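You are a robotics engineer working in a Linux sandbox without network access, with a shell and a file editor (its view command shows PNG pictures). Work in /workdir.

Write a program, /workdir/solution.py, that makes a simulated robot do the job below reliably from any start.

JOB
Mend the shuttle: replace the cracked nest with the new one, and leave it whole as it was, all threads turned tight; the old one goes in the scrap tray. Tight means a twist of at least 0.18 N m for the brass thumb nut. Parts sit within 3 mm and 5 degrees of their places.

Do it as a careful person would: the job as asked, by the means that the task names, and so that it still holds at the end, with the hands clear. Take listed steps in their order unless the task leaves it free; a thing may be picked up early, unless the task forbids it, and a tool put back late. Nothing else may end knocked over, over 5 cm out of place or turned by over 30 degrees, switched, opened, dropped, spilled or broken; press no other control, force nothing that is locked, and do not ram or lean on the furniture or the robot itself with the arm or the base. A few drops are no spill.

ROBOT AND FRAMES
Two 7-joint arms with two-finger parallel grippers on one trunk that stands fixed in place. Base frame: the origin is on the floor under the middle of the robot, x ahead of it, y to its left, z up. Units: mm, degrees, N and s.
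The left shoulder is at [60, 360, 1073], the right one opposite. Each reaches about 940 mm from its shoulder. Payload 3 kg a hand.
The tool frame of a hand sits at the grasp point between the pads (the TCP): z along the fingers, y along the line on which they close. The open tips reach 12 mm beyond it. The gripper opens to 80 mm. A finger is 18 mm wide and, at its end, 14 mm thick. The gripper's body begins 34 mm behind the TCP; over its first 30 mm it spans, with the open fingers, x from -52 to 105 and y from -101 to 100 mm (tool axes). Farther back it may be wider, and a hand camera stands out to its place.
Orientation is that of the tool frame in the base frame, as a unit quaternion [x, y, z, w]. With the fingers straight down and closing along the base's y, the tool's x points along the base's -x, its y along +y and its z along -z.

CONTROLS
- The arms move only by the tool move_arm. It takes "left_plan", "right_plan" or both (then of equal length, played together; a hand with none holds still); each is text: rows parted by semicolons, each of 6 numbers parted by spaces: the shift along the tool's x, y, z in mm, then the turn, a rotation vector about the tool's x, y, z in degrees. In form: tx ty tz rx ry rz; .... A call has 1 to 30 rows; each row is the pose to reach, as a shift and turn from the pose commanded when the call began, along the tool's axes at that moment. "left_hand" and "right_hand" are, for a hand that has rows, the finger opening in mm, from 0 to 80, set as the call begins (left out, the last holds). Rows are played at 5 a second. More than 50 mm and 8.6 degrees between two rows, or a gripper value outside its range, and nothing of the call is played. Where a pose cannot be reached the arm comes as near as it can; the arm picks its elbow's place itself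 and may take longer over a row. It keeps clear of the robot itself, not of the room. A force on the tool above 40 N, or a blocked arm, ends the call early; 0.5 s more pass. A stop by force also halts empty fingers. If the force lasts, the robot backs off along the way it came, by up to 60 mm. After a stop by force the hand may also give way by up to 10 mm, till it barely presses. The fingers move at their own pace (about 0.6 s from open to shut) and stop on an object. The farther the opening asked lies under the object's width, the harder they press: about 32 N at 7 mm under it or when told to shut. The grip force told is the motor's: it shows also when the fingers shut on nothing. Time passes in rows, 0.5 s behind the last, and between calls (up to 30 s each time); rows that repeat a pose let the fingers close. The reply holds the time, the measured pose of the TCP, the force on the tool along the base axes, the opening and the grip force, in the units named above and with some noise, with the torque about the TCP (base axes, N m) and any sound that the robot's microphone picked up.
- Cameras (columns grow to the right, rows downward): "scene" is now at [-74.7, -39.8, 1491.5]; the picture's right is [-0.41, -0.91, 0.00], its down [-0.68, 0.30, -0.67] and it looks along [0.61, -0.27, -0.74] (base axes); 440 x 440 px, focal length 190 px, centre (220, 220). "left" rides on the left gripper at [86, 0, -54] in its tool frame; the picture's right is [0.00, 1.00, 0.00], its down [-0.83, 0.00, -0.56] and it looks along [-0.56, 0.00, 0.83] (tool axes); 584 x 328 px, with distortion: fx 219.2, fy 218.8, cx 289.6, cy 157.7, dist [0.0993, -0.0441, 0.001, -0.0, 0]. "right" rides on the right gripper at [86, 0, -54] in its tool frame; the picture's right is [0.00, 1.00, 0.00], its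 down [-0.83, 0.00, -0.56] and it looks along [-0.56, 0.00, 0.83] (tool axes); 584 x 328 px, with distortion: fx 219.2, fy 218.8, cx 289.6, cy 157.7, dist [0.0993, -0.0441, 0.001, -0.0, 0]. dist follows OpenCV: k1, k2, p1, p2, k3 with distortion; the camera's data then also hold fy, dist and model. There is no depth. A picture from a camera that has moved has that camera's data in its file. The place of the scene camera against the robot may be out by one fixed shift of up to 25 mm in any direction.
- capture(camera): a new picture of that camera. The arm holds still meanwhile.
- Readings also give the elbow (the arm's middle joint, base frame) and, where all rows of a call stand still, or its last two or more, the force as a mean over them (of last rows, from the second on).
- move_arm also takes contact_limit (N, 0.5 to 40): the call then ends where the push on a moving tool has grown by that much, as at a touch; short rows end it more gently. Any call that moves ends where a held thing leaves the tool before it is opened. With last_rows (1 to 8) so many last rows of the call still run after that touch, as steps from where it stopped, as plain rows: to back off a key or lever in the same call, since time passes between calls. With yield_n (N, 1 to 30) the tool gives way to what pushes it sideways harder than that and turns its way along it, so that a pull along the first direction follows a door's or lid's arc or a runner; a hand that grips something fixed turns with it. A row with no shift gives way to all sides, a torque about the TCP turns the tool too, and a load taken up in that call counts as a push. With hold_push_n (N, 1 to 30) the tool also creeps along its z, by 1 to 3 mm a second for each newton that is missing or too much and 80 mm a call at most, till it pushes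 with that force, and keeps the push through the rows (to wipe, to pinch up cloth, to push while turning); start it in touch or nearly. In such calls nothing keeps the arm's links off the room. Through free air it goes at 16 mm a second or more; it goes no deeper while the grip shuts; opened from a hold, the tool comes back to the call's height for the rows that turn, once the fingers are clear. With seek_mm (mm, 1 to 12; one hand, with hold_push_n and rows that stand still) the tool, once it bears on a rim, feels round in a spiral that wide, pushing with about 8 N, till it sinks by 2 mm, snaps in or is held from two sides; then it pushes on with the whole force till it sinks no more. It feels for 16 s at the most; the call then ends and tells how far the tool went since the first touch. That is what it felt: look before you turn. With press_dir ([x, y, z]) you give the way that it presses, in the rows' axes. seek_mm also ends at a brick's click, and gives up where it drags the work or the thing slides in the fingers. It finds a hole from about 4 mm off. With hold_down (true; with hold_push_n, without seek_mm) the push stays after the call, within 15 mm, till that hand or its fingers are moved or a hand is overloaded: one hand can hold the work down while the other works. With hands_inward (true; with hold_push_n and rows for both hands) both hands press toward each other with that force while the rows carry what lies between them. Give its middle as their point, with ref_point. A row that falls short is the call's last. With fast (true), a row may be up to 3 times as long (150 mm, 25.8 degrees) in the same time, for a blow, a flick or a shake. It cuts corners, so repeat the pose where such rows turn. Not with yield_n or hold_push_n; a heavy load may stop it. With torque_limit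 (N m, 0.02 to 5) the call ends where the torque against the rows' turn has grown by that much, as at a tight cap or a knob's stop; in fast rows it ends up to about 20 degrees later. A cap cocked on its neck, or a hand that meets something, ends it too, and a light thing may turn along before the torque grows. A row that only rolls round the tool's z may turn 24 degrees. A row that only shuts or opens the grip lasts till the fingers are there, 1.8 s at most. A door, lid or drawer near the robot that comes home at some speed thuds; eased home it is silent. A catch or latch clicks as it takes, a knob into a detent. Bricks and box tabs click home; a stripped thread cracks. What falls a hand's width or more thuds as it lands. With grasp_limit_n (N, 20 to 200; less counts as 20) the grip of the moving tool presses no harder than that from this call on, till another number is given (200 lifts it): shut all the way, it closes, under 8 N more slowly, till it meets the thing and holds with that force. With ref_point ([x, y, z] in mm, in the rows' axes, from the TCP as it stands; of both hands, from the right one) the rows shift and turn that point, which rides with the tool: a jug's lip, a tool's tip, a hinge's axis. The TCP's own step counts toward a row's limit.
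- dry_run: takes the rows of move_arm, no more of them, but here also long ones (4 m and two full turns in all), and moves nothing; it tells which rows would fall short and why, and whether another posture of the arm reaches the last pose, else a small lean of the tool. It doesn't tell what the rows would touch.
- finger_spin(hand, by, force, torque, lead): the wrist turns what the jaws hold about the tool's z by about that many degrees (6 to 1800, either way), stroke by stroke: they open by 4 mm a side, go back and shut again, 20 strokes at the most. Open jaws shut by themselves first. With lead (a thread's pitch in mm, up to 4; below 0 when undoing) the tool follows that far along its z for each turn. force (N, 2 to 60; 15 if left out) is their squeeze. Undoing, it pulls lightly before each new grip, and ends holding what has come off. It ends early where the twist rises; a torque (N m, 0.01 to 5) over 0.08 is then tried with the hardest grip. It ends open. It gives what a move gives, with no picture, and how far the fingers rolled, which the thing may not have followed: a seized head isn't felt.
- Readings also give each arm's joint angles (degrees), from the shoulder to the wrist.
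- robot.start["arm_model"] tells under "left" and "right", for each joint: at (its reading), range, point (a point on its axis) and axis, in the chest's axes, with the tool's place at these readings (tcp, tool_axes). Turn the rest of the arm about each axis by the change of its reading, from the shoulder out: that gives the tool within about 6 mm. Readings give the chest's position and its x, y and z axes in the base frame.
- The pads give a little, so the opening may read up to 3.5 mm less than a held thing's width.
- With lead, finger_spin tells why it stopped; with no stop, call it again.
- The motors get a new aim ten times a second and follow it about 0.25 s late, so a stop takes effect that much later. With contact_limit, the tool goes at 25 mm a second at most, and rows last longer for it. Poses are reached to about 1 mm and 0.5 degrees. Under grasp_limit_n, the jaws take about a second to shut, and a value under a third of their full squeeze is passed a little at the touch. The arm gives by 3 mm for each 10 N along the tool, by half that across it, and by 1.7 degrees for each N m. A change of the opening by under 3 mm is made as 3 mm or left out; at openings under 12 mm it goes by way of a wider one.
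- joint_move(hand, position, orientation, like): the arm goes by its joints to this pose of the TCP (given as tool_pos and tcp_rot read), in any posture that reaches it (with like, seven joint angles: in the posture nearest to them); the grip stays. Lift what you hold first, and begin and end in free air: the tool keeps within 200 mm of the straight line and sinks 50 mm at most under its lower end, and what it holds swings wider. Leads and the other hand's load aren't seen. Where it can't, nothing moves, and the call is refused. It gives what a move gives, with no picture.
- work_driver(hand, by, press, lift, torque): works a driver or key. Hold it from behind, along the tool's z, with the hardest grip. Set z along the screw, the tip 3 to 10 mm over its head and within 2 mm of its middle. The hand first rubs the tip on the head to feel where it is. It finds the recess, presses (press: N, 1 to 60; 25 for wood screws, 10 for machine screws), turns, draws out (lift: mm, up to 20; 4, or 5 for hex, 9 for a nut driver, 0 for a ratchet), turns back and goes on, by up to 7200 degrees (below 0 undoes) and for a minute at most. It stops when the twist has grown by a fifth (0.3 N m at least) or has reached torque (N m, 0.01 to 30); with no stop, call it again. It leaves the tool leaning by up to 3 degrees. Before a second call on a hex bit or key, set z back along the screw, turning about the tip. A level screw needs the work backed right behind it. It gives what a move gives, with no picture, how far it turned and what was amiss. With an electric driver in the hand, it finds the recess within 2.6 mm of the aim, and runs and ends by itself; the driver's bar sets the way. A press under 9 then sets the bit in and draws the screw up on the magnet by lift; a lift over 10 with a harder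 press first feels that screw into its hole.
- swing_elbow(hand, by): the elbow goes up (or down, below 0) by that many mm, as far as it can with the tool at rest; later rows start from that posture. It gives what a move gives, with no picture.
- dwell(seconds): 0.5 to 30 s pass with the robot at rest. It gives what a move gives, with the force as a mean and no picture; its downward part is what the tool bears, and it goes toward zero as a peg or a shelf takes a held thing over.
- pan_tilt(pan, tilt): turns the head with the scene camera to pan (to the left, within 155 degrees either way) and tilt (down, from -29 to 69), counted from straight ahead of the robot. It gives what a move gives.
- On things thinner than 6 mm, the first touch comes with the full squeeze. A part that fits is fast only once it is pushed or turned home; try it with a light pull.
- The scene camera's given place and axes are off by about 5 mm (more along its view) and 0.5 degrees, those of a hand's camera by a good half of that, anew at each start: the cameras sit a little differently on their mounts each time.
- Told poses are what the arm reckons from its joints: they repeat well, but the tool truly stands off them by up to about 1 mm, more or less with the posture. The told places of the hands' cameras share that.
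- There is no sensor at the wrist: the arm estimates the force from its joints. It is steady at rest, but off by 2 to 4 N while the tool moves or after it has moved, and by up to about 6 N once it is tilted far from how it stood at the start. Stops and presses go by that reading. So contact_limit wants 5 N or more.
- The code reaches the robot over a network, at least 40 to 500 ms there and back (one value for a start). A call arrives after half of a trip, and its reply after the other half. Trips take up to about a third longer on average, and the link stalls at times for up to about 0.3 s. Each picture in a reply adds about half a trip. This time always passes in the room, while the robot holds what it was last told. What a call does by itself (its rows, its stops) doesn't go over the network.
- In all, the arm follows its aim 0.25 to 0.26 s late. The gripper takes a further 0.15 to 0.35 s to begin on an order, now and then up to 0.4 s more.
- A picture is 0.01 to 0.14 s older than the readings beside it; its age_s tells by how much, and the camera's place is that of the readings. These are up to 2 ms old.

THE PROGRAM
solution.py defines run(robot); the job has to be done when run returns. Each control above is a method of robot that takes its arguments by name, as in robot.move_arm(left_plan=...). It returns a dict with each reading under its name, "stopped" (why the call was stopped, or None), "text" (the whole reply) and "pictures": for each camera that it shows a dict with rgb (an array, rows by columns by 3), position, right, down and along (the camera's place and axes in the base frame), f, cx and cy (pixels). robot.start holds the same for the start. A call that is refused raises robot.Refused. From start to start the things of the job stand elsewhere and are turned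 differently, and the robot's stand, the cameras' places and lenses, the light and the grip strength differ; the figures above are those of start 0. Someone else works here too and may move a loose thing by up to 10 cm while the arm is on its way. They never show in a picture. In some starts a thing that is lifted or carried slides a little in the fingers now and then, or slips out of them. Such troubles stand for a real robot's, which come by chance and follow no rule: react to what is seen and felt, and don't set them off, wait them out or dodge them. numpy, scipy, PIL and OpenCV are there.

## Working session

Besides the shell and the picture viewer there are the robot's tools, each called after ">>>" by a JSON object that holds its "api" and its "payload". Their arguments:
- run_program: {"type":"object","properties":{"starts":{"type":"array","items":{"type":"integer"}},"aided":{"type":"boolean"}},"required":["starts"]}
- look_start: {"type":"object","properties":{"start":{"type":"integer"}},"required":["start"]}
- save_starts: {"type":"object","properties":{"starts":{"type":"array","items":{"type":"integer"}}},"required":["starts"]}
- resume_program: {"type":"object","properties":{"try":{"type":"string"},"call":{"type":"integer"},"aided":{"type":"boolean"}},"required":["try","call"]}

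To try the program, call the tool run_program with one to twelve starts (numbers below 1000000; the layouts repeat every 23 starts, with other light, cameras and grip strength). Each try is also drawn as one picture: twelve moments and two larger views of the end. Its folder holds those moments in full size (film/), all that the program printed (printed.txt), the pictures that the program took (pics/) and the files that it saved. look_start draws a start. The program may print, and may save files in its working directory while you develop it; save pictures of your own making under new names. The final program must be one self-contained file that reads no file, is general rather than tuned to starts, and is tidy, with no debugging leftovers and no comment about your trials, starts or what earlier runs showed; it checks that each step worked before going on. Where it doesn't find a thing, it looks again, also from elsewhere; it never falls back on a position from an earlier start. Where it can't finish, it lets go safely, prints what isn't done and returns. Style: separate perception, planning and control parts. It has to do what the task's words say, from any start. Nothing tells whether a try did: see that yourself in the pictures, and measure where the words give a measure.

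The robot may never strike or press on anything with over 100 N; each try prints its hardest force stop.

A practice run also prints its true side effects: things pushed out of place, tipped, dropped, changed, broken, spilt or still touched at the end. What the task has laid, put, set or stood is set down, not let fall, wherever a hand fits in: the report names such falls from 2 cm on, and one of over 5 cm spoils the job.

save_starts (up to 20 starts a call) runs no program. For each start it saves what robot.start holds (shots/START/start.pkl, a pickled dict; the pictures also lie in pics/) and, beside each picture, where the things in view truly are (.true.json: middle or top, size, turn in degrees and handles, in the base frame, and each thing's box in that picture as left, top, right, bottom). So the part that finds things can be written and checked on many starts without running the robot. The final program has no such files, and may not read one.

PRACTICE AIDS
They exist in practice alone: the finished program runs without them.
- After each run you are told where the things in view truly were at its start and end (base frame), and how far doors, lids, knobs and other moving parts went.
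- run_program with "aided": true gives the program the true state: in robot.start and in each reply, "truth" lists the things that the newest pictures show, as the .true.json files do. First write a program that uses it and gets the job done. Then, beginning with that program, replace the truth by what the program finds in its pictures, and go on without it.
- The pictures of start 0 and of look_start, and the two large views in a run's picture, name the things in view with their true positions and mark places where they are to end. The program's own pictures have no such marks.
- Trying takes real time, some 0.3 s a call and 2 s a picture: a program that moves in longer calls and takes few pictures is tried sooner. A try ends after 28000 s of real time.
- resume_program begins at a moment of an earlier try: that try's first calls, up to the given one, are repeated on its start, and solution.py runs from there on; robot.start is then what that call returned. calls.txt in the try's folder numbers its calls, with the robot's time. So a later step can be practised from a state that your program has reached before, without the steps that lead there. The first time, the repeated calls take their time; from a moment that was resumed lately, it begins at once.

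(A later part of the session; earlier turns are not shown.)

>>> {"api": "run_program", "payload": {"starts": [20,21,22,200,201,202,203,207,208,209,210,211]}}

```text
start 20: the program ran to its end; ended at 498 s after 271 calls; force stops 0; side effects: none; picture: runs/051_start20/film.png
truly, at the start (base frame, mm): new nest middle [810.0, -433.0, 732.0], turned -138.0 degrees; brass thumb nut middle [770.0, -207.0, 765.0], turned -90.0 degrees; brass thumb nut middle [770.0, -283.0, 765.0], turned -90.0 degrees; cracked nest middle [770.0, -245.0, 744.0], turned -90.0 degrees; scrap tray top [680.0, -40.0, 724.0], turned -93.0 degrees; power lever middle [772.0, 257.0, 811.0], turned to -22.0 degrees (shut -22.0, open 22.0); white plug middle [651.0, 142.0, 726.0], turned -180.0 degrees; white plug middle [605.0, 142.0, 726.0], turned 180.0 degrees; white test lead middle [628.0, 259.0, 722.0]; green test lead middle [791.0, 106.0, 722.0]; scrap tray middle [680.0, -40.0, 740.0], turned -93.0 degrees; green plug middle [908.0, 129.0, 726.0], turned -90.0 degrees; green plug middle [908.0, 83.0, 726.0], turned -90.0 degrees
truly, at the end (base frame, mm): new nest middle [770.0, -245.0, 744.0], turned -90.0 degrees; brass thumb nut middle [770.0, -207.0, 765.0], turned 95.0 degrees; brass thumb nut middle [770.0, -283.0, 765.0], turned 21.0 degrees; cracked nest middle [679.0, -40.0, 736.0], turned 177.0 degrees; scrap tray top [680.0, -40.0, 724.0], turned -93.0 degrees; scrap tray middle [680.0, -40.0, 740.0], turned -93.0 degrees; white test lead middle [628.0, 259.0, 722.0]; power lever middle [772.0, 257.0, 811.0], turned to -22.0 degrees (shut -22.0, open 22.0); white plug middle [605.0, 142.0, 726.0], turned 180.0 degrees; white plug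 middle [651.0, 142.0, 726.0], turned -180.0 degrees; green test lead middle [791.0, 106.0, 722.0]; leaflet middle [1035.0, -204.0, 853.0], turned -100.0 degrees
truly, parts that move: power lever turns from -22 (shut) to 22 (open) degrees: -22 at the start, -22 to -22 on the way, -22 at the end
The shuttle is mended.

start 21: the program ran to its end; ended at 518 s after 278 calls; force stops 0; side effects: none; picture: runs/051_start21/film.png
truly, at the start (base frame, mm): new nest middle [809.0, -463.0, 732.0], turned 6.0 degrees; brass thumb nut middle [770.0, -257.0, 765.0], turned -90.0 degrees; brass thumb nut middle [770.0, -333.0, 765.0], turned -90.0 degrees; cracked nest middle [770.0, -295.0, 744.0], turned -90.0 degrees; scrap tray top [660.0, -59.0, 724.0], turned -90.0 degrees; white plug middle [605.0, 92.0, 726.0], turned 180.0 degrees; scrap tray middle [660.0, -59.0, 740.0], turned -90.0 degrees; white plug middle [651.0, 92.0, 726.0], turned -180.0 degrees; power lever middle [772.0, 207.0, 811.0], turned to -22.0 degrees (shut -22.0, open 22.0); white test lead middle [628.0, 209.0, 722.0]; green test lead middle [791.0, 56.0, 722.0]
truly, at the end (base frame, mm): new nest middle [770.0, -295.0, 744.0], turned 90.0 degrees; brass thumb nut middle [770.0, -257.0, 765.0], turned 130.0 degrees; brass thumb nut middle [770.0, -333.0, 765.0], turned 24.0 degrees; cracked nest middle [659.0, -58.0, 736.0], turned -180.0 degrees; scrap tray top [660.0, -59.0, 724.0], turned -90.0 degrees; scrap tray middle [660.0, -59.0, 740.0], turned -90.0 degrees; white test lead middle [628.0, 209.0, 722.0]; white plug middle [651.0, 92.0, 726.0], turned -180.0 degrees; white plug middle [605.0, 92.0, 726.0], turned 180.0 degrees; power lever middle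 [772.0, 207.0, 811.0], turned to -22.0 degrees (shut -22.0, open 22.0); green test lead middle [791.0, 56.0, 722.0]; green plug middle [908.0, 33.0, 726.0], turned -90.0 degrees
truly, parts that move: power lever turns from -22 (shut) to 22 (open) degrees: -22 at the start, -22 to -22 on the way, -22 at the end
Trouble: the second nut slipped out of the fingers
Trouble: the new nest slipped out of the fingers
The shuttle is mended.

start 22: the program ran to its end; ended at 502 s after 263 calls; force stops 0; side effects: none; picture: runs/051_start22/film.png
truly, at the start (base frame, mm): new nest middle [740.0, -429.0, 732.0], turned -45.0 degrees; brass thumb nut middle [770.0, -207.0, 765.0], turned -90.0 degrees; brass thumb nut middle [770.0, -283.0, 765.0], turned -90.0 degrees; cracked nest middle [770.0, -245.0, 744.0], turned -90.0 degrees; scrap tray top [683.0, 5.0, 724.0], turned -93.0 degrees; white plug middle [605.0, 142.0, 726.0], turned 180.0 degrees; white plug middle [651.0, 142.0, 726.0], turned -180.0 degrees; scrap tray middle [683.0, 5.0, 740.0], turned -93.0 degrees; white test lead middle [628.0, 259.0, 722.0]; power lever middle [772.0, 257.0, 811.0], turned to -22.0 degrees (shut -22.0, open 22.0); green test lead middle [791.0, 106.0, 722.0]
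truly, at the end (base frame, mm): new nest middle [770.0, -245.0, 744.0], turned 90.0 degrees; brass thumb nut middle [770.0, -207.0, 765.0], turned 39.0 degrees; brass thumb nut middle [770.0, -283.0, 765.0], turned 38.0 degrees; cracked nest middle [682.0, 5.0, 736.0], turned 177.0 degrees; scrap tray top [683.0, 5.0, 724.0], turned -93.0 degrees; scrap tray middle [683.0, 5.0, 740.0], turned -93.0 degrees; white test lead middle [628.0, 259.0, 722.0]; white plug middle [605.0, 142.0, 726.0], turned 180.0 degrees; power lever middle [772.0, 257.0, 811.0], turned to -22.0 degrees (shut -22.0, open 22.0); white plug middle [651.0, 142.0, 726.0], turned -180.0 degrees; green test lead middle [791.0, 106.0, 722.0]
truly, parts that move: power lever turns from -22 (shut) to 22 (open) degrees: -22 at the start, -22 to -22 on the way, -22 at the end
The shuttle is mended.

start 200: the program ran to its end; ended at 560 s after 270 calls; force stops 0; side effects: none; picture: runs/051_start200/film.png
truly, at the start (base frame, mm): new nest middle [709.0, -411.0, 732.0], turned 169.0 degrees; brass thumb nut middle [770.0, -207.0, 765.0], turned -90.0 degrees; brass thumb nut middle [770.0, -283.0, 765.0], turned -90.0 degrees; cracked nest middle [770.0, -245.0, 744.0], turned -90.0 degrees; scrap tray top [700.0, -30.0, 724.0], turned -71.0 degrees; white plug middle [605.0, 142.0, 726.0], turned 180.0 degrees; white plug middle [651.0, 142.0, 726.0], turned -180.0 degrees
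truly, at the end (base frame, mm): new nest middle [770.0, -245.0, 744.0], turned -90.0 degrees; brass thumb nut middle [770.0, -207.0, 765.0], turned 23.0 degrees; brass thumb nut middle [770.0, -283.0, 765.0], turned 38.0 degrees; cracked nest middle [700.0, -30.0, 736.0], turned -161.0 degrees; scrap tray top [700.0, -30.0, 724.0], turned -71.0 degrees; scrap tray middle [700.0, -30.0, 740.0], turned -71.0 degrees; white test lead middle [628.0, 259.0, 722.0]; leaflet middle [954.0, -210.0, 853.0], turned -93.0 degrees; white plug middle [605.0, 142.0, 726.0], turned 180.0 degrees; power lever middle [772.0, 257.0, 811.0], turned to -22.0 degrees (shut -22.0, open 22.0); white plug middle [651.0, 142.0, 726.0], turned -180.0 degrees; green test lead middle [791.0, 106.0, 722.0]
truly, parts that move: power lever turns from -22 (shut) to 22 (open) degrees: -22 at the start, -22 to -22 on the way, -22 at the end
The shuttle is mended.

start 201: the program ran to its end; ended at 664 s after 293 calls; force stops 0; side effects: none; picture: runs/051_start201/film.png
truly, at the start (base frame, mm): new nest middle [900.0, -343.0, 732.0], turned -128.0 degrees; brass thumb nut middle [770.0, -207.0, 765.0], turned -90.0 degrees; brass thumb nut middle [770.0, -283.0, 765.0], turned -90.0 degrees; cracked nest middle [770.0, -245.0, 744.0], turned -90.0 degrees; scrap tray top [678.0, -37.0, 724.0], turned -69.0 degrees; white plug middle [605.0, 142.0, 726.0], turned 180.0 degrees; white plug middle [651.0, 142.0, 726.0], turned -180.0 degrees; scrap tray middle [678.0, -37.0, 740.0], turned -69.0 degrees; white test lead middle [628.0, 259.0, 722.0]; green test lead middle [791.0, 106.0, 722.0]
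truly, at the end (base frame, mm): new nest middle [770.0, -245.0, 744.0], turned -91.0 degrees; brass thumb nut middle [770.0, -207.0, 765.0], turned 82.0 degrees; brass thumb nut middle [770.0, -283.0, 765.0], turned 23.0 degrees; cracked nest middle [676.0, -38.0, 736.0], turned -159.0 degrees; scrap tray top [678.0, -37.0, 724.0], turned -69.0 degrees; scrap tray middle [678.0, -37.0, 740.0], turned -69.0 degrees; white test lead middle [628.0, 259.0, 722.0]; white plug middle [605.0, 142.0, 726.0], turned 180.0 degrees; power lever middle [772.0, 257.0, 811.0], turned to -22.0 degrees (shut -22.0, open 22.0); white plug middle [651.0, 142.0, 726.0], turned -180.0 degrees; green test lead middle [791.0, 106.0, 722.0]
truly, parts that move: power lever turns from -22 (shut) to 22 (open) degrees: -22 at the start, -22 to -22 on the way, -22 at the end
The shuttle is mended.

start 202: the program ran to its end; ended at 509 s after 261 calls; force stops 0; side effects: none; picture: runs/051_start202/film.png
truly, at the start (base frame, mm): new nest middle [658.0, -394.0, 732.0], turned 20.0 degrees; brass thumb nut middle [770.0, -257.0, 765.0], turned -90.0 degrees; brass thumb nut middle [770.0, -333.0, 765.0], turned -90.0 degrees; cracked nest middle [770.0, -295.0, 744.0], turned -90.0 degrees; scrap tray top [712.0, -42.0, 724.0], turned -94.0 degrees; white plug middle [605.0, 92.0, 726.0], turned 180.0 degrees; white plug middle [651.0, 92.0, 726.0], turned -180.0 degrees; white test lead middle [628.0, 209.0, 722.0]; power lever middle [772.0, 207.0, 811.0], turned to -22.0 degrees (shut -22.0, open 22.0); scrap tray middle [712.0, -42.0, 740.0], turned -94.0 degrees; green test lead middle [791.0, 56.0, 722.0]
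truly, at the end (base frame, mm): new nest middle [770.0, -295.0, 744.0], turned 90.0 degrees; brass thumb nut middle [770.0, -257.0, 765.0], turned 80.0 degrees; brass thumb nut middle [770.0, -333.0, 765.0], turned -21.0 degrees; cracked nest middle [712.0, -41.0, 736.0], turned 177.0 degrees; scrap tray top [712.0, -42.0, 724.0], turned -94.0 degrees; scrap tray middle [712.0, -42.0, 740.0], turned -94.0 degrees; white test lead middle [628.0, 209.0, 722.0]; white plug middle [651.0, 92.0, 726.0], turned -180.0 degrees; white plug middle [605.0, 92.0, 726.0], turned 180.0 degrees; power lever middle [772.0, 207.0, 811.0], turned to -22.0 degrees (shut -22.0, open 22.0); green test lead middle [791.0, 56.0, 722.0]; leaflet middle [979.0, -267.0, 853.0], turned -98.0 degrees; green plug middle [908.0, 33.0, 726.0], turned -90.0 degrees
truly, parts that move: power lever turns from -22 (shut) to 22 (open) degrees: -22 at the start, -22 to -22 on the way, -22 at the end
The shuttle is mended.

start 203: the program ran to its end; ended at 577 s after 277 calls; force stops 0; side effects: none; picture: runs/051_start203/film.png
truly, at the start (base frame, mm): new nest middle [653.0, -299.0, 732.0], turned -91.0 degrees; brass thumb nut middle [770.0, -207.0, 765.0], turned -90.0 degrees; brass thumb nut middle [770.0, -283.0, 765.0], turned -90.0 degrees; cracked nest middle [770.0, -245.0, 744.0], turned -90.0 degrees; scrap tray top [713.0, -6.0, 724.0], turned -100.0 degrees; power lever middle [772.0, 257.0, 811.0], turned to -22.0 degrees (shut -22.0, open 22.0); white plug middle [651.0, 142.0, 726.0], turned -180.0 degrees; white plug middle [605.0, 142.0, 726.0], turned 180.0 degrees; green test lead middle [791.0, 106.0, 722.0]; scrap tray middle [713.0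, -6.0, 740.0], turned -100.0 degrees; white test lead middle [628.0, 259.0, 722.0]; green plug middle [908.0, 129.0, 726.0], turned -90.0 degrees; green plug middle [908.0, 83.0, 726.0], turned -90.0 degrees
truly, at the end (base frame, mm): new nest middle [770.0, -245.0, 744.0], turned 91.0 degrees; brass thumb nut middle [770.0, -207.0, 765.0], turned 82.0 degrees; brass thumb nut middle [770.0, -283.0, 765.0], turned 140.0 degrees; cracked nest middle [711.0, -6.0, 736.0], turned 170.0 degrees; scrap tray top [713.0, -6.0, 724.0], turned -100.0 degrees; scrap tray middle [713.0, -6.0, 740.0], turned -100.0 degrees; white test lead middle [628.0, 259.0, 722.0]; white plug middle [605.0, 142.0, 726.0], turned 180.0 degrees; power lever middle [772.0, 257.0, 811.0], turned to -22.0 degrees (shut -22.0, open 22.0); white plug middle [651.0, 142.0, 726.0], turned -180.0 degrees; green test lead middle [791.0, 106.0, 722.0]
truly, parts that move: power lever turns from -22 (shut) to 22 (open) degrees: -22 at the start, -22 to -22 on the way, -22 at the end
Trouble: the first nut slipped out of the fingers
The shuttle is mended.

start 207: the program ran to its end; ended at 511 s after 265 calls; force stops 0; side effects: none; picture: runs/051_start207/film.png
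truly, at the start (base frame, mm): new nest middle [642.0, -404.0, 732.0], turned 47.0 degrees; brass thumb nut middle [770.0, -207.0, 765.0], turned -90.0 degrees; brass thumb nut middle [770.0, -283.0, 765.0], turned -90.0 degrees; cracked nest middle [770.0, -245.0, 744.0], turned -90.0 degrees; scrap tray top [716.0, 1.0, 724.0], turned -91.0 degrees; power lever middle [772.0, 257.0, 811.0], turned to -22.0 degrees (shut -22.0, open 22.0); white plug middle [651.0, 142.0, 726.0], turned -180.0 degrees; white plug middle [605.0, 142.0, 726.0], turned 180.0 degrees; scrap tray middle [716.0, 1.0, 740.0], turned -91.0 degrees; white test lead middle [628.0, 259.0, 722.0]; green test lead middle [791.0, 106.0, 722.0]; green plug middle [908.0, 129.0, 726.0], turned -90.0 degrees; green plug middle [908.0, 83.0, 726.0], turned -90.0 degrees
truly, at the end (base frame, mm): new nest middle [770.0, -245.0, 744.0], turned 89.0 degrees; brass thumb nut middle [770.0, -207.0, 765.0], turned 81.0 degrees; brass thumb nut middle [770.0, -283.0, 765.0], turned 69.0 degrees; cracked nest middle [715.0, 1.0, 736.0], turned 179.0 degrees; scrap tray top [716.0, 1.0, 724.0], turned -91.0 degrees; scrap tray middle [716.0, 1.0, 740.0], turned -91.0 degrees; white test lead middle [628.0, 259.0, 722.0]; white plug middle [605.0, 142.0, 726.0], turned 180.0 degrees; power lever middle [772.0, 257.0, 811.0], turned to -22.0 degrees (shut -22.0, open 22.0); white plug middle [651.0, 142.0, 726.0], turned -180.0 degrees; green test lead middle [791.0, 106.0, 722.0]; leaflet middle [1034.0, -202.0, 853.0], turned -72.0 degrees
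truly, parts that move: power lever turns from -22 (shut) to 22 (open) degrees: -22 at the start, -22 to -22 on the way, -22 at the end
The shuttle is mended.

start 208: the program ran to its end; ended at 659 s after 330 calls; force stops 0; side effects: none; picture: runs/051_start208/film.png
truly, at the start (base frame, mm): new nest middle [824.0, -380.0, 732.0], turned 61.0 degrees; brass thumb nut middle [770.0, -207.0, 765.0], turned -90.0 degrees; brass thumb nut middle [770.0, -283.0, 765.0], turned -90.0 degrees; cracked nest middle [770.0, -245.0, 744.0], turned -90.0 degrees; scrap tray top [695.0, -41.0, 724.0], turned -89.0 degrees; white plug middle [605.0, 142.0, 726.0], turned 180.0 degrees; white plug middle [651.0, 142.0, 726.0], turned -180.0 degrees; scrap tray middle [695.0, -41.0, 740.0], turned -89.0 degrees; white test lead middle [628.0, 259.0, 722.0]; power lever middle [772.0, 257.0, 811.0], turned to -22.0 degrees (shut -22.0, open 22.0); green test lead middle [791.0, 106.0, 722.0]
truly, at the end (base frame, mm): new nest middle [771.0, -245.0, 744.0], turned 90.0 degrees; brass thumb nut middle [770.0, -207.0, 765.0], turned 94.0 degrees; brass thumb nut middle [770.0, -283.0, 765.0], turned 29.0 degrees; cracked nest middle [694.0, -41.0, 736.0], turned -14.0 degrees; scrap tray top [695.0, -41.0, 724.0], turned -89.0 degrees; scrap tray middle [695.0, -41.0, 740.0], turned -89.0 degrees; white test lead middle [628.0, 259.0, 722.0]; white plug middle [605.0, 142.0, 726.0], turned 180.0 degrees; power lever middle [772.0, 257.0, 811.0], turned to -22.0 degrees (shut -22.0, open 22.0); white plug middle [651.0, 142.0, 726.0], turned -180.0 degrees; green test lead middle [791.0, 106.0, 722.0]
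truly, parts that move: power lever turns from -22 (shut) to 22 (open) degrees: -22 at the start, -22 to -22 on the way, -22 at the end
Trouble: the second nut slipped out of the fingers
The shuttle is mended.

start 209: the program ran to its end; ended at 504 s after 264 calls; force stops 0; side effects: none; picture: runs/051_start209/film.png
truly, at the start (base frame, mm): new nest middle [692.0, -368.0, 732.0], turned -85.0 degrees; brass thumb nut middle [770.0, -207.0, 765.0], turned -90.0 degrees; brass thumb nut middle [770.0, -283.0, 765.0], turned -90.0 degrees; cracked nest middle [770.0, -245.0, 744.0], turned -90.0 degrees; scrap tray top [750.0, -14.0, 724.0], turned -90.0 degrees; scrap tray middle [750.0, -14.0, 740.0], turned -90.0 degrees; white plug middle [651.0, 142.0, 726.0], turned -180.0 degrees; green test lead middle [791.0, 106.0, 722.0]; white plug middle [605.0, 142.0, 726.0], turned 180.0 degrees; power lever middle [772.0, 257.0, 811.0], turned to -22.0 degrees (shut -22.0, open 22.0); green plug middle [908.0, 83.0, 726.0], turned -90.0 degrees; green plug middle [908.0, 129.0, 726.0], turned -90.0 degrees; white test lead middle [628.0, 259.0, 722.0]
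truly, at the end (base frame, mm): new nest middle [770.0, -245.0, 744.0], turned 90.0 degrees; brass thumb nut middle [770.0, -207.0, 765.0], turned 81.0 degrees; brass thumb nut middle [770.0, -283.0, 765.0], turned 69.0 degrees; cracked nest middle [750.0, -14.0, 736.0], turned -180.0 degrees; scrap tray top [750.0, -14.0, 724.0], turned -90.0 degrees; scrap tray middle [750.0, -14.0, 740.0], turned -90.0 degrees; white test lead middle [628.0, 259.0, 722.0]; power lever middle [772.0, 257.0, 811.0], turned to -22.0 degrees (shut -22.0, open 22.0); white plug middle [605.0, 142.0, 726.0], turned 180.0 degrees; white plug middle [651.0, 142.0, 726.0], turned -180.0 degrees; green test lead middle [791.0, 106.0, 722.0]; leaflet middle [1028.0, -219.0, 853.0], turned -76.0 degrees
truly, parts that move: power lever turns from -22 (shut) to 22 (open) degrees: -22 at the start, -22 to -22 on the way, -22 at the end
The shuttle is mended.

start 210: the program ran to its end; ended at 731 s after 421 calls; force stops 0; side effects: none; picture: runs/051_start210/film.png
truly, at the start (base frame, mm): new nest middle [650.0, -316.0, 732.0], turned 109.0 degrees; brass thumb nut middle [770.0, -257.0, 765.0], turned -90.0 degrees; brass thumb nut middle [770.0, -333.0, 765.0], turned -90.0 degrees; cracked nest middle [770.0, -295.0, 744.0], turned -90.0 degrees; scrap tray top [715.0, -65.0, 724.0], turned -85.0 degrees; white plug middle [605.0, 92.0, 726.0], turned 180.0 degrees; white plug middle [651.0, 92.0, 726.0], turned -180.0 degrees; power lever middle [772.0, 207.0, 811.0], turned to -22.0 degrees (shut -22.0, open 22.0); scrap tray middle [715.0, -65.0, 740.0], turned -85.0 degrees; white test lead middle [628.0, 209.0, 722.0]; green test lead middle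 [791.0, 56.0, 722.0]
truly, at the end (base frame, mm): new nest middle [770.0, -296.0, 744.0], turned -90.0 degrees; brass thumb nut middle [770.0, -257.0, 765.0], turned 94.0 degrees; brass thumb nut middle [770.0, -333.0, 765.0], turned 74.0 degrees; cracked nest middle [714.0, -65.0, 736.0], turned 5.0 degrees; scrap tray top [715.0, -64.0, 724.0], turned -85.0 degrees; scrap tray middle [715.0, -64.0, 740.0], turned -85.0 degrees; white test lead middle [628.0, 209.0, 722.0]; white plug middle [651.0, 92.0, 726.0], turned -180.0 degrees; white plug middle [605.0, 92.0, 726.0], turned 180.0 degrees; power lever middle [772.0, 207.0, 811.0], turned to -22.0 degrees (shut -22.0, open 22.0); green test lead middle [791.0, 56.0, 722.0]; green plug middle [908.0, 33.0, 726.0], turned -90.0 degrees; leaflet middle [1043.0, -235.0, 853.0], turned -109.0 degrees
truly, parts that move: power lever turns from -22 (shut) to 22 (open) degrees: -22 at the start, -22 to -22 on the way, -22 at the end
Trouble: the first nut slipped out of the fingers
Trouble: the new nest is not where it was
Trouble: the new nest slipped out of the fingers
Trouble: the new nest cannot be set down as it is held
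Trouble: the first nut slipped out of the fingers
The shuttle is mended.

start 211: the program ran to its end; ended at 527 s after 267 calls; force stops 0; side effects: none; picture: runs/051_start211/film.png
truly, at the start (base frame, mm): new nest middle [864.0, -220.0, 732.0], turned -114.0 degrees; brass thumb nut middle [770.0, -257.0, 765.0], turned -90.0 degrees; brass thumb nut middle [770.0, -333.0, 765.0], turned -90.0 degrees; cracked nest middle [770.0, -295.0, 744.0], turned -90.0 degrees; scrap tray top [672.0, -58.0, 724.0], turned -81.0 degrees; power lever middle [772.0, 207.0, 811.0], turned to -22.0 degrees (shut -22.0, open 22.0); white plug middle [651.0, 92.0, 726.0], turned -180.0 degrees; white plug middle [605.0, 92.0, 726.0], turned 180.0 degrees; white test lead middle [628.0, 209.0, 722.0]; scrap tray middle [672.0, -58.0, 740.0], turned -81.0 degrees; green test lead middle [791.0, 56.0, 722.0]; green plug middle [908.0, 79.0, 726.0], turned -90.0 degrees; green plug middle [908.0, 33.0, 726.0], turned -90.0 degrees
truly, at the end (base frame, mm): new nest middle [770.0, -295.0, 744.0], turned -90.0 degrees; brass thumb nut middle [770.0, -257.0, 765.0], turned 22.0 degrees; brass thumb nut middle [770.0, -333.0, 765.0], turned 36.0 degrees; cracked nest middle [672.0, -59.0, 736.0], turned -171.0 degrees; scrap tray top [672.0, -58.0, 724.0], turned -81.0 degrees; scrap tray middle [672.0, -58.0, 740.0], turned -81.0 degrees; white test lead middle [628.0, 209.0, 722.0]; white plug middle [651.0, 92.0, 726.0], turned -180.0 degrees; white plug middle [605.0, 92.0, 726.0], turned 180.0 degrees; power lever middle [772.0, 207.0, 811.0], turned to -22.0 degrees (shut -22.0, open 22.0); green test lead middle [791.0, 56.0, 722.0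]; green plug middle [908.0, 33.0, 726.0], turned -90.0 degrees
truly, parts that move: power lever turns from -22 (shut) to 22 (open) degrees: -22 at the start, -22 to -22 on the way, -22 at the end
The shuttle is mended.
```

View /workdir/runs/051_start210/film.png

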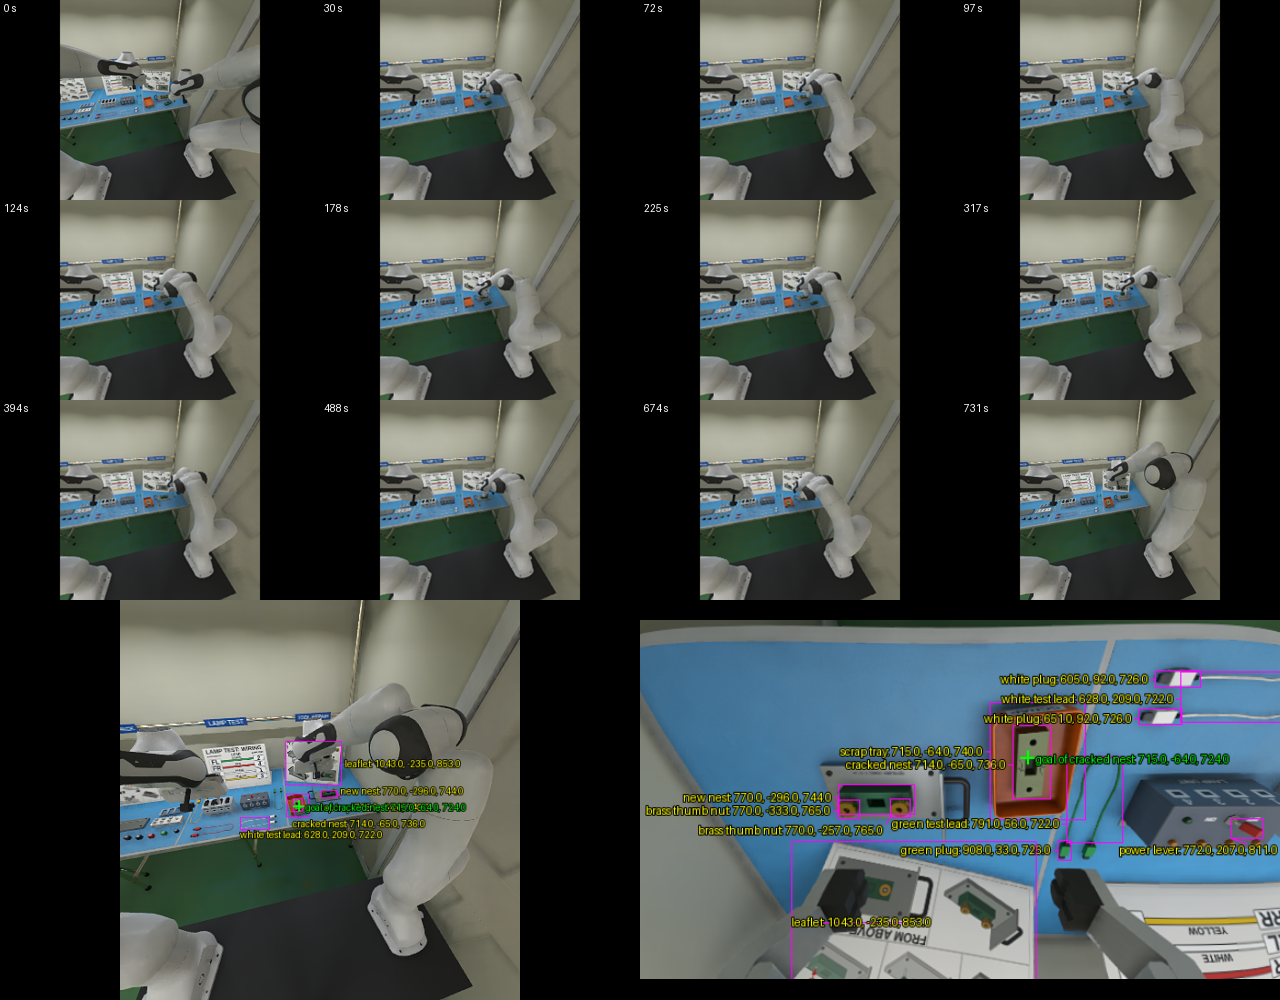

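```bash
cd /workdir; ls runs/051_start20; tail -32 runs/051_start20/calls.txt | cut -c1-260
```

```text
calls.txt
film
film.png
pics
printed.txt
solution.py
240 442.2 s move_arm
241 443.2 s move_arm
242 446.2 s move_arm
243 449.4 s move_arm
244 450.8 s move_arm
245 453.4 s move_arm
246 456.4 s move_arm
247 457.8 s move_arm
248 460.8 s move_arm
249 464.0 s move_arm
250 465.4 s move_arm
251 468.8 s move_arm
252 471.1 s move_arm
253 472.6 s move_arm
254 474.4 s move_arm
255 476.3 s move_arm
256 477.8 s move_arm
257 478.8 s move_arm
258 480.0 s move_arm
259 481.4 s move_arm
260 482.8 s move_arm
261 484.7 s move_arm
262 486.2 s move_arm
263 487.1 s move_arm
264 488.2 s move_arm
265 490.6 s move_arm
266 490.7 s capture
267 493.6 s move_arm
268 493.6 s capture
269 496.0 s move_arm
270 496.1 s capture
271 498.1 s move_arm
```

>>> {"api": "run_program", "payload": {"starts": [212,213,214,215,216,217,218,219,220,221,222,227]}}

```text
start 212: the program ran to its end; ended at 581 s after 265 calls; force stops 0; side effects: none; picture: runs/052_start212/film.png
truly, at the start (base frame, mm): new nest middle [743.0, -422.0, 732.0], turned 33.0 degrees; brass thumb nut middle [770.0, -207.0, 765.0], turned -90.0 degrees; brass thumb nut middle [770.0, -283.0, 765.0], turned -90.0 degrees; cracked nest middle [770.0, -245.0, 744.0], turned -90.0 degrees; scrap tray top [682.0, -30.0, 724.0], turned -103.0 degrees; white plug middle [605.0, 142.0, 726.0], turned 180.0 degrees; white plug middle [651.0, 142.0, 726.0], turned -180.0 degrees; scrap tray middle [682.0, -30.0, 740.0], turned -103.0 degrees; white test lead middle [628.0, 259.0, 722.0]; green test lead middle [791.0, 106.0, 722.0]
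truly, at the end (base frame, mm): new nest middle [770.0, -245.0, 744.0], turned 90.0 degrees; brass thumb nut middle [770.0, -207.0, 765.0], turned 37.0 degrees; brass thumb nut middle [770.0, -283.0, 765.0], turned 34.0 degrees; cracked nest middle [681.0, -30.0, 736.0], turned 167.0 degrees; scrap tray top [682.0, -30.0, 724.0], turned -103.0 degrees; scrap tray middle [682.0, -30.0, 740.0], turned -103.0 degrees; white test lead middle [628.0, 259.0, 722.0]; white plug middle [605.0, 142.0, 726.0], turned 180.0 degrees; power lever middle [772.0, 257.0, 811.0], turned to -22.0 degrees (shut -22.0, open 22.0); white plug middle [651.0, 142.0, 726.0], turned -180.0 degrees; green test lead middle [791.0, 106.0, 722.0]
truly, parts that move: power lever turns from -22 (shut) to 22 (open) degrees: -22 at the start, -22 to -22 on the way, -22 at the end
The shuttle is mended.

start 213: the program ran to its end; ended at 530 s after 274 calls; force stops 0; side effects: none; picture: runs/052_start213/film.png
truly, at the start (base frame, mm): new nest middle [661.0, -352.0, 732.0], turned 17.0 degrees; brass thumb nut middle [770.0, -257.0, 765.0], turned -90.0 degrees; brass thumb nut middle [770.0, -333.0, 765.0], turned -90.0 degrees; cracked nest middle [770.0, -295.0, 744.0], turned -90.0 degrees; scrap tray top [723.0, -58.0, 724.0], turned -97.0 degrees; white plug middle [605.0, 92.0, 726.0], turned 180.0 degrees; white plug middle [651.0, 92.0, 726.0], turned -180.0 degrees; white test lead middle [628.0, 209.0, 722.0]
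truly, at the end (base frame, mm): new nest middle [770.0, -295.0, 744.0], turned 90.0 degrees; brass thumb nut middle [770.0, -257.0, 765.0], turned 37.0 degrees; brass thumb nut middle [770.0, -333.0, 765.0], turned 83.0 degrees; cracked nest middle [723.0, -58.0, 736.0], turned 172.0 degrees; scrap tray top [723.0, -58.0, 724.0], turned -97.0 degrees; scrap tray middle [723.0, -58.0, 740.0], turned -97.0 degrees; white test lead middle [628.0, 209.0, 722.0]; white plug middle [651.0, 92.0, 726.0], turned -180.0 degrees; white plug middle [605.0, 92.0, 726.0], turned 180.0 degrees; power lever middle [772.0, 207.0, 811.0], turned to -22.0 degrees (shut -22.0, open 22.0); green test lead middle [791.0, 56.0, 722.0]; green plug middle [908.0, 33.0, 726.0], turned -90.0 degrees
truly, parts that move: power lever turns from -22 (shut) to 22 (open) degrees: -22 at the start, -22 to -22 on the way, -22 at the end
Trouble: the first nut slipped out of the fingers
Trouble: there seems to be no room to grasp the first nut
The shuttle is mended.

start 214: the program ran to its end; ended at 553 s after 267 calls; force stops 0; side effects: none; picture: runs/052_start214/film.png
truly, at the start (base frame, mm): new nest middle [760.0, -374.0, 732.0], turned -178.0 degrees; brass thumb nut middle [770.0, -207.0, 765.0], turned -90.0 degrees; brass thumb nut middle [770.0, -283.0, 765.0], turned -90.0 degrees; cracked nest middle [770.0, -245.0, 744.0], turned -90.0 degrees; scrap tray top [735.0, -14.0, 724.0], turned -103.0 degrees; white plug middle [605.0, 142.0, 726.0], turned 180.0 degrees; white plug middle [651.0, 142.0, 726.0], turned -180.0 degrees; scrap tray middle [735.0, -14.0, 740.0], turned -103.0 degrees; white test lead middle [628.0, 259.0, 722.0];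 power lever middle [772.0, 257.0, 811.0], turned to -22.0 degrees (shut -22.0, open 22.0)
truly, at the end (base frame, mm): new nest middle [770.0, -245.0, 744.0], turned -90.0 degrees; brass thumb nut middle [770.0, -207.0, 765.0], turned 81.0 degrees; brass thumb nut middle [770.0, -283.0, 765.0], turned 22.0 degrees; cracked nest middle [734.0, -13.0, 736.0], turned 168.0 degrees; scrap tray top [735.0, -14.0, 724.0], turned -103.0 degrees; scrap tray middle [735.0, -14.0, 740.0], turned -103.0 degrees; white test lead middle [628.0, 259.0, 722.0]; white plug middle [605.0, 142.0, 726.0], turned 180.0 degrees; power lever middle [772.0, 257.0, 811.0], turned to -22.0 degrees (shut -22.0, open 22.0); white plug middle [651.0, 142.0, 726.0], turned -180.0 degrees; leaflet middle [998.0, -167.0, 853.0], turned -91.0 degrees; green test lead middle [791.0, 106.0, 722.0]
truly, parts that move: power lever turns from -22 (shut) to 22 (open) degrees: -22 at the start, -22 to -22 on the way, -22 at the end
The shuttle is mended.

start 215: the program ran to its end; ended at 545 s after 257 calls; force stops 0; side effects: none; picture: runs/052_start215/film.png
truly, at the start (base frame, mm): new nest middle [661.0, -398.0, 732.0], turned -57.0 degrees; brass thumb nut middle [770.0, -207.0, 765.0], turned -90.0 degrees; brass thumb nut middle [770.0, -283.0, 765.0], turned -90.0 degrees; cracked nest middle [770.0, -245.0, 744.0], turned -90.0 degrees; scrap tray top [701.0, -5.0, 724.0], turned -86.0 degrees; white plug middle [605.0, 142.0, 726.0], turned 180.0 degrees; white plug middle [651.0, 142.0, 726.0], turned -180.0 degrees; scrap tray middle [701.0, -5.0, 740.0], turned -86.0 degrees; white test lead middle [628.0, 259.0, 722.0]; power lever middle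 [772.0, 257.0, 811.0], turned to -22.0 degrees (shut -22.0, open 22.0); green test lead middle [791.0, 106.0, 722.0]
truly, at the end (base frame, mm): new nest middle [770.0, -245.0, 744.0], turned 90.0 degrees; brass thumb nut middle [770.0, -207.0, 765.0], turned 81.0 degrees; brass thumb nut middle [770.0, -283.0, 765.0], turned 41.0 degrees; cracked nest middle [700.0, -5.0, 736.0], turned -176.0 degrees; scrap tray top [701.0, -5.0, 724.0], turned -86.0 degrees; scrap tray middle [701.0, -5.0, 740.0], turned -86.0 degrees; white test lead middle [628.0, 259.0, 722.0]; white plug middle [605.0, 142.0, 726.0], turned 180.0 degrees; power lever middle [772.0, 257.0, 811.0], turned to -22.0 degrees (shut -22.0, open 22.0); white plug middle [651.0, 142.0, 726.0], turned -180.0 degrees; green test lead middle [791.0, 106.0, 722.0]
truly, parts that move: power lever turns from -22 (shut) to 22 (open) degrees: -22 at the start, -22 to -22 on the way, -22 at the end
The shuttle is mended.

start 216: the program ran to its end; ended at 519 s after 275 calls; force stops 1, the hardest at 40 N; side effects: none; picture: runs/052_start216/film.png
truly, at the start (base frame, mm): new nest middle [694.0, -470.0, 732.0], turned 29.0 degrees; brass thumb nut middle [770.0, -207.0, 765.0], turned -90.0 degrees; brass thumb nut middle [770.0, -283.0, 765.0], turned -90.0 degrees; cracked nest middle [770.0, -245.0, 744.0], turned -90.0 degrees; scrap tray top [703.0, -32.0, 724.0], turned -70.0 degrees; scrap tray middle [703.0, -32.0, 740.0], turned -70.0 degrees; white plug middle [651.0, 142.0, 726.0], turned -180.0 degrees; green test lead middle [791.0, 106.0, 722.0]; white plug middle [605.0, 142.0, 726.0], turned 180.0 degrees; power lever middle [772.0, 257.0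, 811.0], turned to -22.0 degrees (shut -22.0, open 22.0); green plug middle [908.0, 83.0, 726.0], turned -90.0 degrees; green plug middle [908.0, 129.0, 726.0], turned -90.0 degrees; white test lead middle [628.0, 259.0, 722.0]; leaflet middle [1022.0, -214.0, 853.0], turned -79.0 degrees
truly, at the end (base frame, mm): new nest middle [770.0, -245.0, 744.0], turned -90.0 degrees; brass thumb nut middle [770.0, -207.0, 765.0], turned 80.0 degrees; brass thumb nut middle [770.0, -283.0, 765.0], turned 19.0 degrees; cracked nest middle [714.0, -26.0, 736.0], turned -160.0 degrees; scrap tray top [703.0, -31.0, 724.0], turned -70.0 degrees; scrap tray middle [703.0, -31.0, 740.0], turned -70.0 degrees; white test lead middle [628.0, 259.0, 722.0]; white plug middle [605.0, 142.0, 726.0], turned 180.0 degrees; power lever middle [772.0, 257.0, 811.0], turned to -22.0 degrees (shut -22.0, open 22.0); white plug middle [651.0, 142.0, 726.0], turned -180.0 degrees; green test lead middle [791.0, 106.0, 722.0]; leaflet middle [1022.0, -214.0, 853.0], turned -79.0 degrees
truly, parts that move: power lever turns from -22 (shut) to 22 (open) degrees: -22 at the start, -22 to -22 on the way, -22 at the end
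The shuttle is mended.

start 217: the program ran to its end; ended at 840 s after 398 calls; force stops 0; side effects: none; picture: runs/052_start217/film.png
truly, at the start (base frame, mm): new nest middle [657.0, -432.0, 732.0], turned -16.0 degrees; brass thumb nut middle [770.0, -207.0, 765.0], turned -90.0 degrees; brass thumb nut middle [770.0, -283.0, 765.0], turned -90.0 degrees; cracked nest middle [770.0, -245.0, 744.0], turned -90.0 degrees; scrap tray top [813.0, -40.0, 724.0], turned -112.0 degrees; white plug middle [605.0, 142.0, 726.0], turned 180.0 degrees; white plug middle [651.0, 142.0, 726.0], turned -180.0 degrees; power lever middle [772.0, 257.0, 811.0], turned to -22.0 degrees (shut -22.0, open 22.0); scrap tray middle [813.0, -40.0, 740.0], turned -112.0 degrees; green test lead middle [791.0, 106.0, 722.0]; white test lead middle [628.0, 259.0, 722.0]
truly, at the end (base frame, mm): new nest middle [770.0, -245.0, 744.0], turned -90.0 degrees; brass thumb nut middle [770.0, -207.0, 765.0], turned 80.0 degrees; brass thumb nut middle [770.0, -283.0, 765.0], turned -174.0 degrees; cracked nest middle [801.0, -35.0, 736.0], turned -22.0 degrees; scrap tray top [813.0, -40.0, 724.0], turned -112.0 degrees; scrap tray middle [813.0, -40.0, 740.0], turned -112.0 degrees; white test lead middle [628.0, 259.0, 722.0]; white plug middle [605.0, 142.0, 726.0], turned 180.0 degrees; power lever middle [772.0, 257.0, 811.0], turned to -22.0 degrees (shut -22.0, open 22.0); white plug middle [651.0, 142.0, 726.0], turned -180.0 degrees; green test lead middle [791.0, 106.0, 722.0]
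truly, parts that move: power lever turns from -22 (shut) to 22 (open) degrees: -22 at the start, -22 to -22 on the way, -22 at the end
Trouble: the first nut is not where it was
Trouble: the new nest slipped out of the fingers
Trouble: the new nest slipped out of the fingers
Trouble: the first nut slipped out of the fingers
Trouble: the first nut slipped out of the fingers
The shuttle is mended.

start 218: the program ran to its end; ended at 597 s after 305 calls; force stops 0; side effects: none; picture: runs/052_start218/film.png
truly, at the start (base frame, mm): new nest middle [696.0, -390.0, 732.0], turned 49.0 degrees; brass thumb nut middle [770.0, -207.0, 765.0], turned -90.0 degrees; brass thumb nut middle [770.0, -283.0, 765.0], turned -90.0 degrees; cracked nest middle [770.0, -245.0, 744.0], turned -90.0 degrees; scrap tray top [796.0, -29.0, 724.0], turned -115.0 degrees; white plug middle [605.0, 142.0, 726.0], turned 180.0 degrees; white plug middle [651.0, 142.0, 726.0], turned -180.0 degrees; white test lead middle [628.0, 259.0, 722.0]; scrap tray middle [796.0, -29.0, 740.0], turned -115.0 degrees; power lever middle [772.0, 257.0, 811.0], turned to -22.0 degrees (shut -22.0, open 22.0)
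truly, at the end (base frame, mm): new nest middle [770.0, -245.0, 744.0], turned 90.0 degrees; brass thumb nut middle [770.0, -207.0, 765.0], turned 25.0 degrees; brass thumb nut middle [770.0, -283.0, 765.0], turned 91.0 degrees; cracked nest middle [785.0, -25.0, 744.0], turned 155.0 degrees; scrap tray top [796.0, -29.0, 724.0], turned -115.0 degrees; scrap tray middle [796.0, -29.0, 740.0], turned -115.0 degrees; white test lead middle [628.0, 259.0, 722.0]; white plug middle [605.0, 142.0, 726.0], turned 180.0 degrees; power lever middle [772.0, 257.0, 811.0], turned to -22.0 degrees (shut -22.0, open 22.0); white plug middle [651.0, 142.0, 726.0], turned -180.0 degrees; green test lead middle [791.0, 106.0, 722.0]
truly, parts that move: power lever turns from -22 (shut) to 22 (open) degrees: -22 at the start, -22 to -22 on the way, -22 at the end
Trouble: the first nut slipped out of the fingers
Trouble: the old nest slipped out of the fingers
The shuttle is mended.

start 219: the program ran to its end; ended at 693 s after 292 calls; force stops 0; side effects: none; picture: runs/052_start219/film.png
truly, at the start (base frame, mm): new nest middle [684.0, -404.0, 732.0], turned 154.0 degrees; brass thumb nut middle [770.0, -207.0, 765.0], turned -90.0 degrees; brass thumb nut middle [770.0, -283.0, 765.0], turned -90.0 degrees; cracked nest middle [770.0, -245.0, 744.0], turned -90.0 degrees; scrap tray top [845.0, -47.0, 724.0], turned -101.0 degrees; white plug middle [605.0, 142.0, 726.0], turned 180.0 degrees; white plug middle [651.0, 142.0, 726.0], turned -180.0 degrees; white test lead middle [628.0, 259.0, 722.0]; power lever middle [772.0, 257.0, 811.0], turned to -22.0 degrees (shut -22.0, open 22.0); green test lead middle [791.0, 106.0, 722.0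]; scrap tray middle [845.0, -47.0, 740.0], turned -101.0 degrees
truly, at the end (base frame, mm): new nest middle [771.0, -245.0, 744.0], turned -90.0 degrees; brass thumb nut middle [770.0, -207.0, 765.0], turned 81.0 degrees; brass thumb nut middle [770.0, -283.0, 765.0], turned 20.0 degrees; cracked nest middle [834.0, -45.0, 736.0], turned 169.0 degrees; scrap tray top [845.0, -47.0, 724.0], turned -101.0 degrees; white test lead middle [628.0, 259.0, 722.0]; scrap tray middle [845.0, -47.0, 740.0], turned -101.0 degrees; white plug middle [605.0, 142.0, 726.0], turned 180.0 degrees; power lever middle [772.0, 257.0, 811.0], turned to -22.0 degrees (shut -22.0, open 22.0); white plug middle [651.0, 142.0, 726.0], turned -180.0 degrees; green test lead middle [791.0, 106.0, 722.0]
truly, parts that move: power lever turns from -22 (shut) to 22 (open) degrees: -22 at the start, -22 to -22 on the way, -22 at the end
Trouble: the old nest does not stay in its place
Trouble: the old nest does not stay in its place
The shuttle is mended.

start 220: the program ran to its end; ended at 562 s after 277 calls; force stops 0; side effects: none; picture: runs/052_start220/film.png
truly, at the start (base frame, mm): new nest middle [691.0, -343.0, 732.0], turned 171.0 degrees; brass thumb nut middle [770.0, -207.0, 765.0], turned -90.0 degrees; brass thumb nut middle [770.0, -283.0, 765.0], turned -90.0 degrees; cracked nest middle [770.0, -245.0, 744.0], turned -90.0 degrees; scrap tray top [655.0, -38.0, 724.0], turned -86.0 degrees; scrap tray middle [655.0, -38.0, 740.0], turned -86.0 degrees; white plug middle [605.0, 142.0, 726.0], turned 180.0 degrees; white plug middle [651.0, 142.0, 726.0], turned -180.0 degrees; power lever middle [772.0, 257.0, 811.0], turned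 to -22.0 degrees (shut -22.0, open 22.0); green test lead middle [791.0, 106.0, 722.0]; white test lead middle [628.0, 259.0, 722.0]
truly, at the end (base frame, mm): new nest middle [770.0, -245.0, 744.0], turned -90.0 degrees; brass thumb nut middle [770.0, -207.0, 765.0], turned 81.0 degrees; brass thumb nut middle [770.0, -283.0, 765.0], turned 83.0 degrees; cracked nest middle [655.0, -38.0, 736.0], turned 4.0 degrees; scrap tray top [655.0, -38.0, 724.0], turned -86.0 degrees; scrap tray middle [655.0, -38.0, 740.0], turned -86.0 degrees; white test lead middle [628.0, 259.0, 722.0]; white plug middle [605.0, 142.0, 726.0], turned 180.0 degrees; power lever middle [772.0, 257.0, 811.0], turned to -22.0 degrees (shut -22.0, open 22.0); white plug middle [651.0, 142.0, 726.0], turned -180.0 degrees; green test lead middle [791.0, 106.0, 722.0]
truly, parts that move: power lever turns from -22 (shut) to 22 (open) degrees: -22 at the start, -22 to -22 on the way, -22 at the end
Trouble: the old nest slipped out of the fingers
The shuttle is mended.

start 221: the program ran to its end; ended at 627 s after 282 calls; force stops 1, the hardest at 40 N; side effects: none; picture: runs/052_start221/film.png
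truly, at the start (base frame, mm): new nest middle [644.0, -236.0, 732.0], turned 57.0 degrees; brass thumb nut middle [770.0, -207.0, 765.0], turned -90.0 degrees; brass thumb nut middle [770.0, -283.0, 765.0], turned -90.0 degrees; cracked nest middle [770.0, -245.0, 744.0], turned -90.0 degrees; scrap tray top [783.0, -3.0, 724.0], turned -84.0 degrees; white plug middle [605.0, 142.0, 726.0], turned 180.0 degrees; white plug middle [651.0, 142.0, 726.0], turned -180.0 degrees; white test lead middle [628.0, 259.0, 722.0]; power lever middle [772.0, 257.0, 811.0], turned to -22.0 degrees (shut -22.0, open 22.0); scrap tray middle [783.0, -3.0, 740.0], turned -84.0 degrees; green test lead middle [791.0, 106.0, 722.0]
truly, at the end (base frame, mm): new nest middle [770.0, -245.0, 744.0], turned 90.0 degrees; brass thumb nut middle [770.0, -207.0, 765.0], turned 95.0 degrees; brass thumb nut middle [770.0, -283.0, 765.0], turned 24.0 degrees; cracked nest middle [772.0, -4.0, 736.0], turned -174.0 degrees; scrap tray top [783.0, -3.0, 724.0], turned -84.0 degrees; scrap tray middle [783.0, -3.0, 740.0], turned -84.0 degrees; white test lead middle [628.0, 259.0, 722.0]; white plug middle [605.0, 142.0, 726.0], turned 180.0 degrees; power lever middle [772.0, 257.0, 811.0], turned to -22.0 degrees (shut -22.0, open 22.0); white plug middle [651.0, 142.0, 726.0], turned -180.0 degrees; green test lead middle [791.0, 106.0, 722.0]
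truly, parts that move: power lever turns from -22 (shut) to 22 (open) degrees: -22 at the start, -22 to -22 on the way, -22 at the end
The shuttle is mended.

start 222: the program ran to its end; ended at 519 s after 267 calls; force stops 0; side effects: none; picture: runs/052_start222/film.png
truly, at the start (base frame, mm): new nest middle [878.0, -218.0, 732.0], turned 40.0 degrees; brass thumb nut middle [770.0, -207.0, 765.0], turned -90.0 degrees; brass thumb nut middle [770.0, -283.0, 765.0], turned -90.0 degrees; cracked nest middle [770.0, -245.0, 744.0], turned -90.0 degrees; scrap tray top [732.0, -29.0, 724.0], turned -52.0 degrees; power lever middle [772.0, 257.0, 811.0], turned to -22.0 degrees (shut -22.0, open 22.0); white plug middle [651.0, 142.0, 726.0], turned -180.0 degrees; white plug middle [605.0, 142.0, 726.0], turned 180.0 degrees; scrap tray middle [732.0, -29.0, 740.0], turned -52.0 degrees; green test lead middle [791.0, 106.0, 722.0]; white test lead middle [628.0, 259.0, 722.0]; green plug middle [908.0, 129.0, 726.0], turned -90.0 degrees; green plug middle [908.0, 83.0, 726.0], turned -90.0 degrees
truly, at the end (base frame, mm): new nest middle [770.0, -245.0, 744.0], turned 90.0 degrees; brass thumb nut middle [770.0, -207.0, 765.0], turned 39.0 degrees; brass thumb nut middle [770.0, -283.0, 765.0], turned 36.0 degrees; cracked nest middle [731.0, -29.0, 736.0], turned -142.0 degrees; scrap tray top [732.0, -29.0, 724.0], turned -52.0 degrees; scrap tray middle [732.0, -29.0, 740.0], turned -52.0 degrees; white test lead middle [628.0, 259.0, 722.0]; white plug middle [605.0, 142.0, 726.0], turned 180.0 degrees; power lever middle [772.0, 257.0, 811.0], turned to -22.0 degrees (shut -22.0, open 22.0); white plug middle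 [651.0, 142.0, 726.0], turned -180.0 degrees; green test lead middle [791.0, 106.0, 722.0]
truly, parts that move: power lever turns from -22 (shut) to 22 (open) degrees: -22 at the start, -22 to -22 on the way, -22 at the end
The shuttle is mended.

start 227: the program ran to its end; ended at 531 s after 278 calls; force stops 0; side effects: none; picture: runs/052_start227/film.png
truly, at the start (base frame, mm): new nest middle [810.0, -433.0, 732.0], turned -138.0 degrees; brass thumb nut middle [770.0, -207.0, 765.0], turned -90.0 degrees; brass thumb nut middle [770.0, -283.0, 765.0], turned -90.0 degrees; cracked nest middle [770.0, -245.0, 744.0], turned -90.0 degrees; scrap tray top [680.0, -40.0, 724.0], turned -93.0 degrees; power lever middle [772.0, 257.0, 811.0], turned to -22.0 degrees (shut -22.0, open 22.0); white plug middle [651.0, 142.0, 726.0], turned -180.0 degrees; white plug middle [605.0, 142.0, 726.0], turned 180.0 degrees; green test lead middle [791.0, 106.0, 722.0]; scrap tray middle [680.0, -40.0, 740.0], turned -93.0 degrees; white test lead middle [628.0, 259.0, 722.0]; green plug middle [908.0, 129.0, 726.0], turned -90.0 degrees; green plug middle [908.0, 83.0, 726.0], turned -90.0 degrees
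truly, at the end (base frame, mm): new nest middle [770.0, -245.0, 744.0], turned -90.0 degrees; brass thumb nut middle [770.0, -207.0, 765.0], turned 19.0 degrees; brass thumb nut middle [770.0, -283.0, 765.0], turned 22.0 degrees; cracked nest middle [680.0, -40.0, 736.0], turned 176.0 degrees; scrap tray top [680.0, -40.0, 724.0], turned -93.0 degrees; scrap tray middle [680.0, -40.0, 740.0], turned -93.0 degrees; white test lead middle [628.0, 259.0, 722.0]; power lever middle [772.0, 257.0, 811.0], turned to -22.0 degrees (shut -22.0, open 22.0); white plug middle [605.0, 142.0, 726.0], turned 180.0 degrees; white plug middle [651.0, 142.0, 726.0], turned -180.0 degrees; green test lead middle [791.0, 106.0, 722.0]; leaflet middle [1035.0, -204.0, 853.0], turned -100.0 degrees
truly, parts that move: power lever turns from -22 (shut) to 22 (open) degrees: -22 at the start, -22 to -22 on the way, -22 at the end
The shuttle is mended.
```

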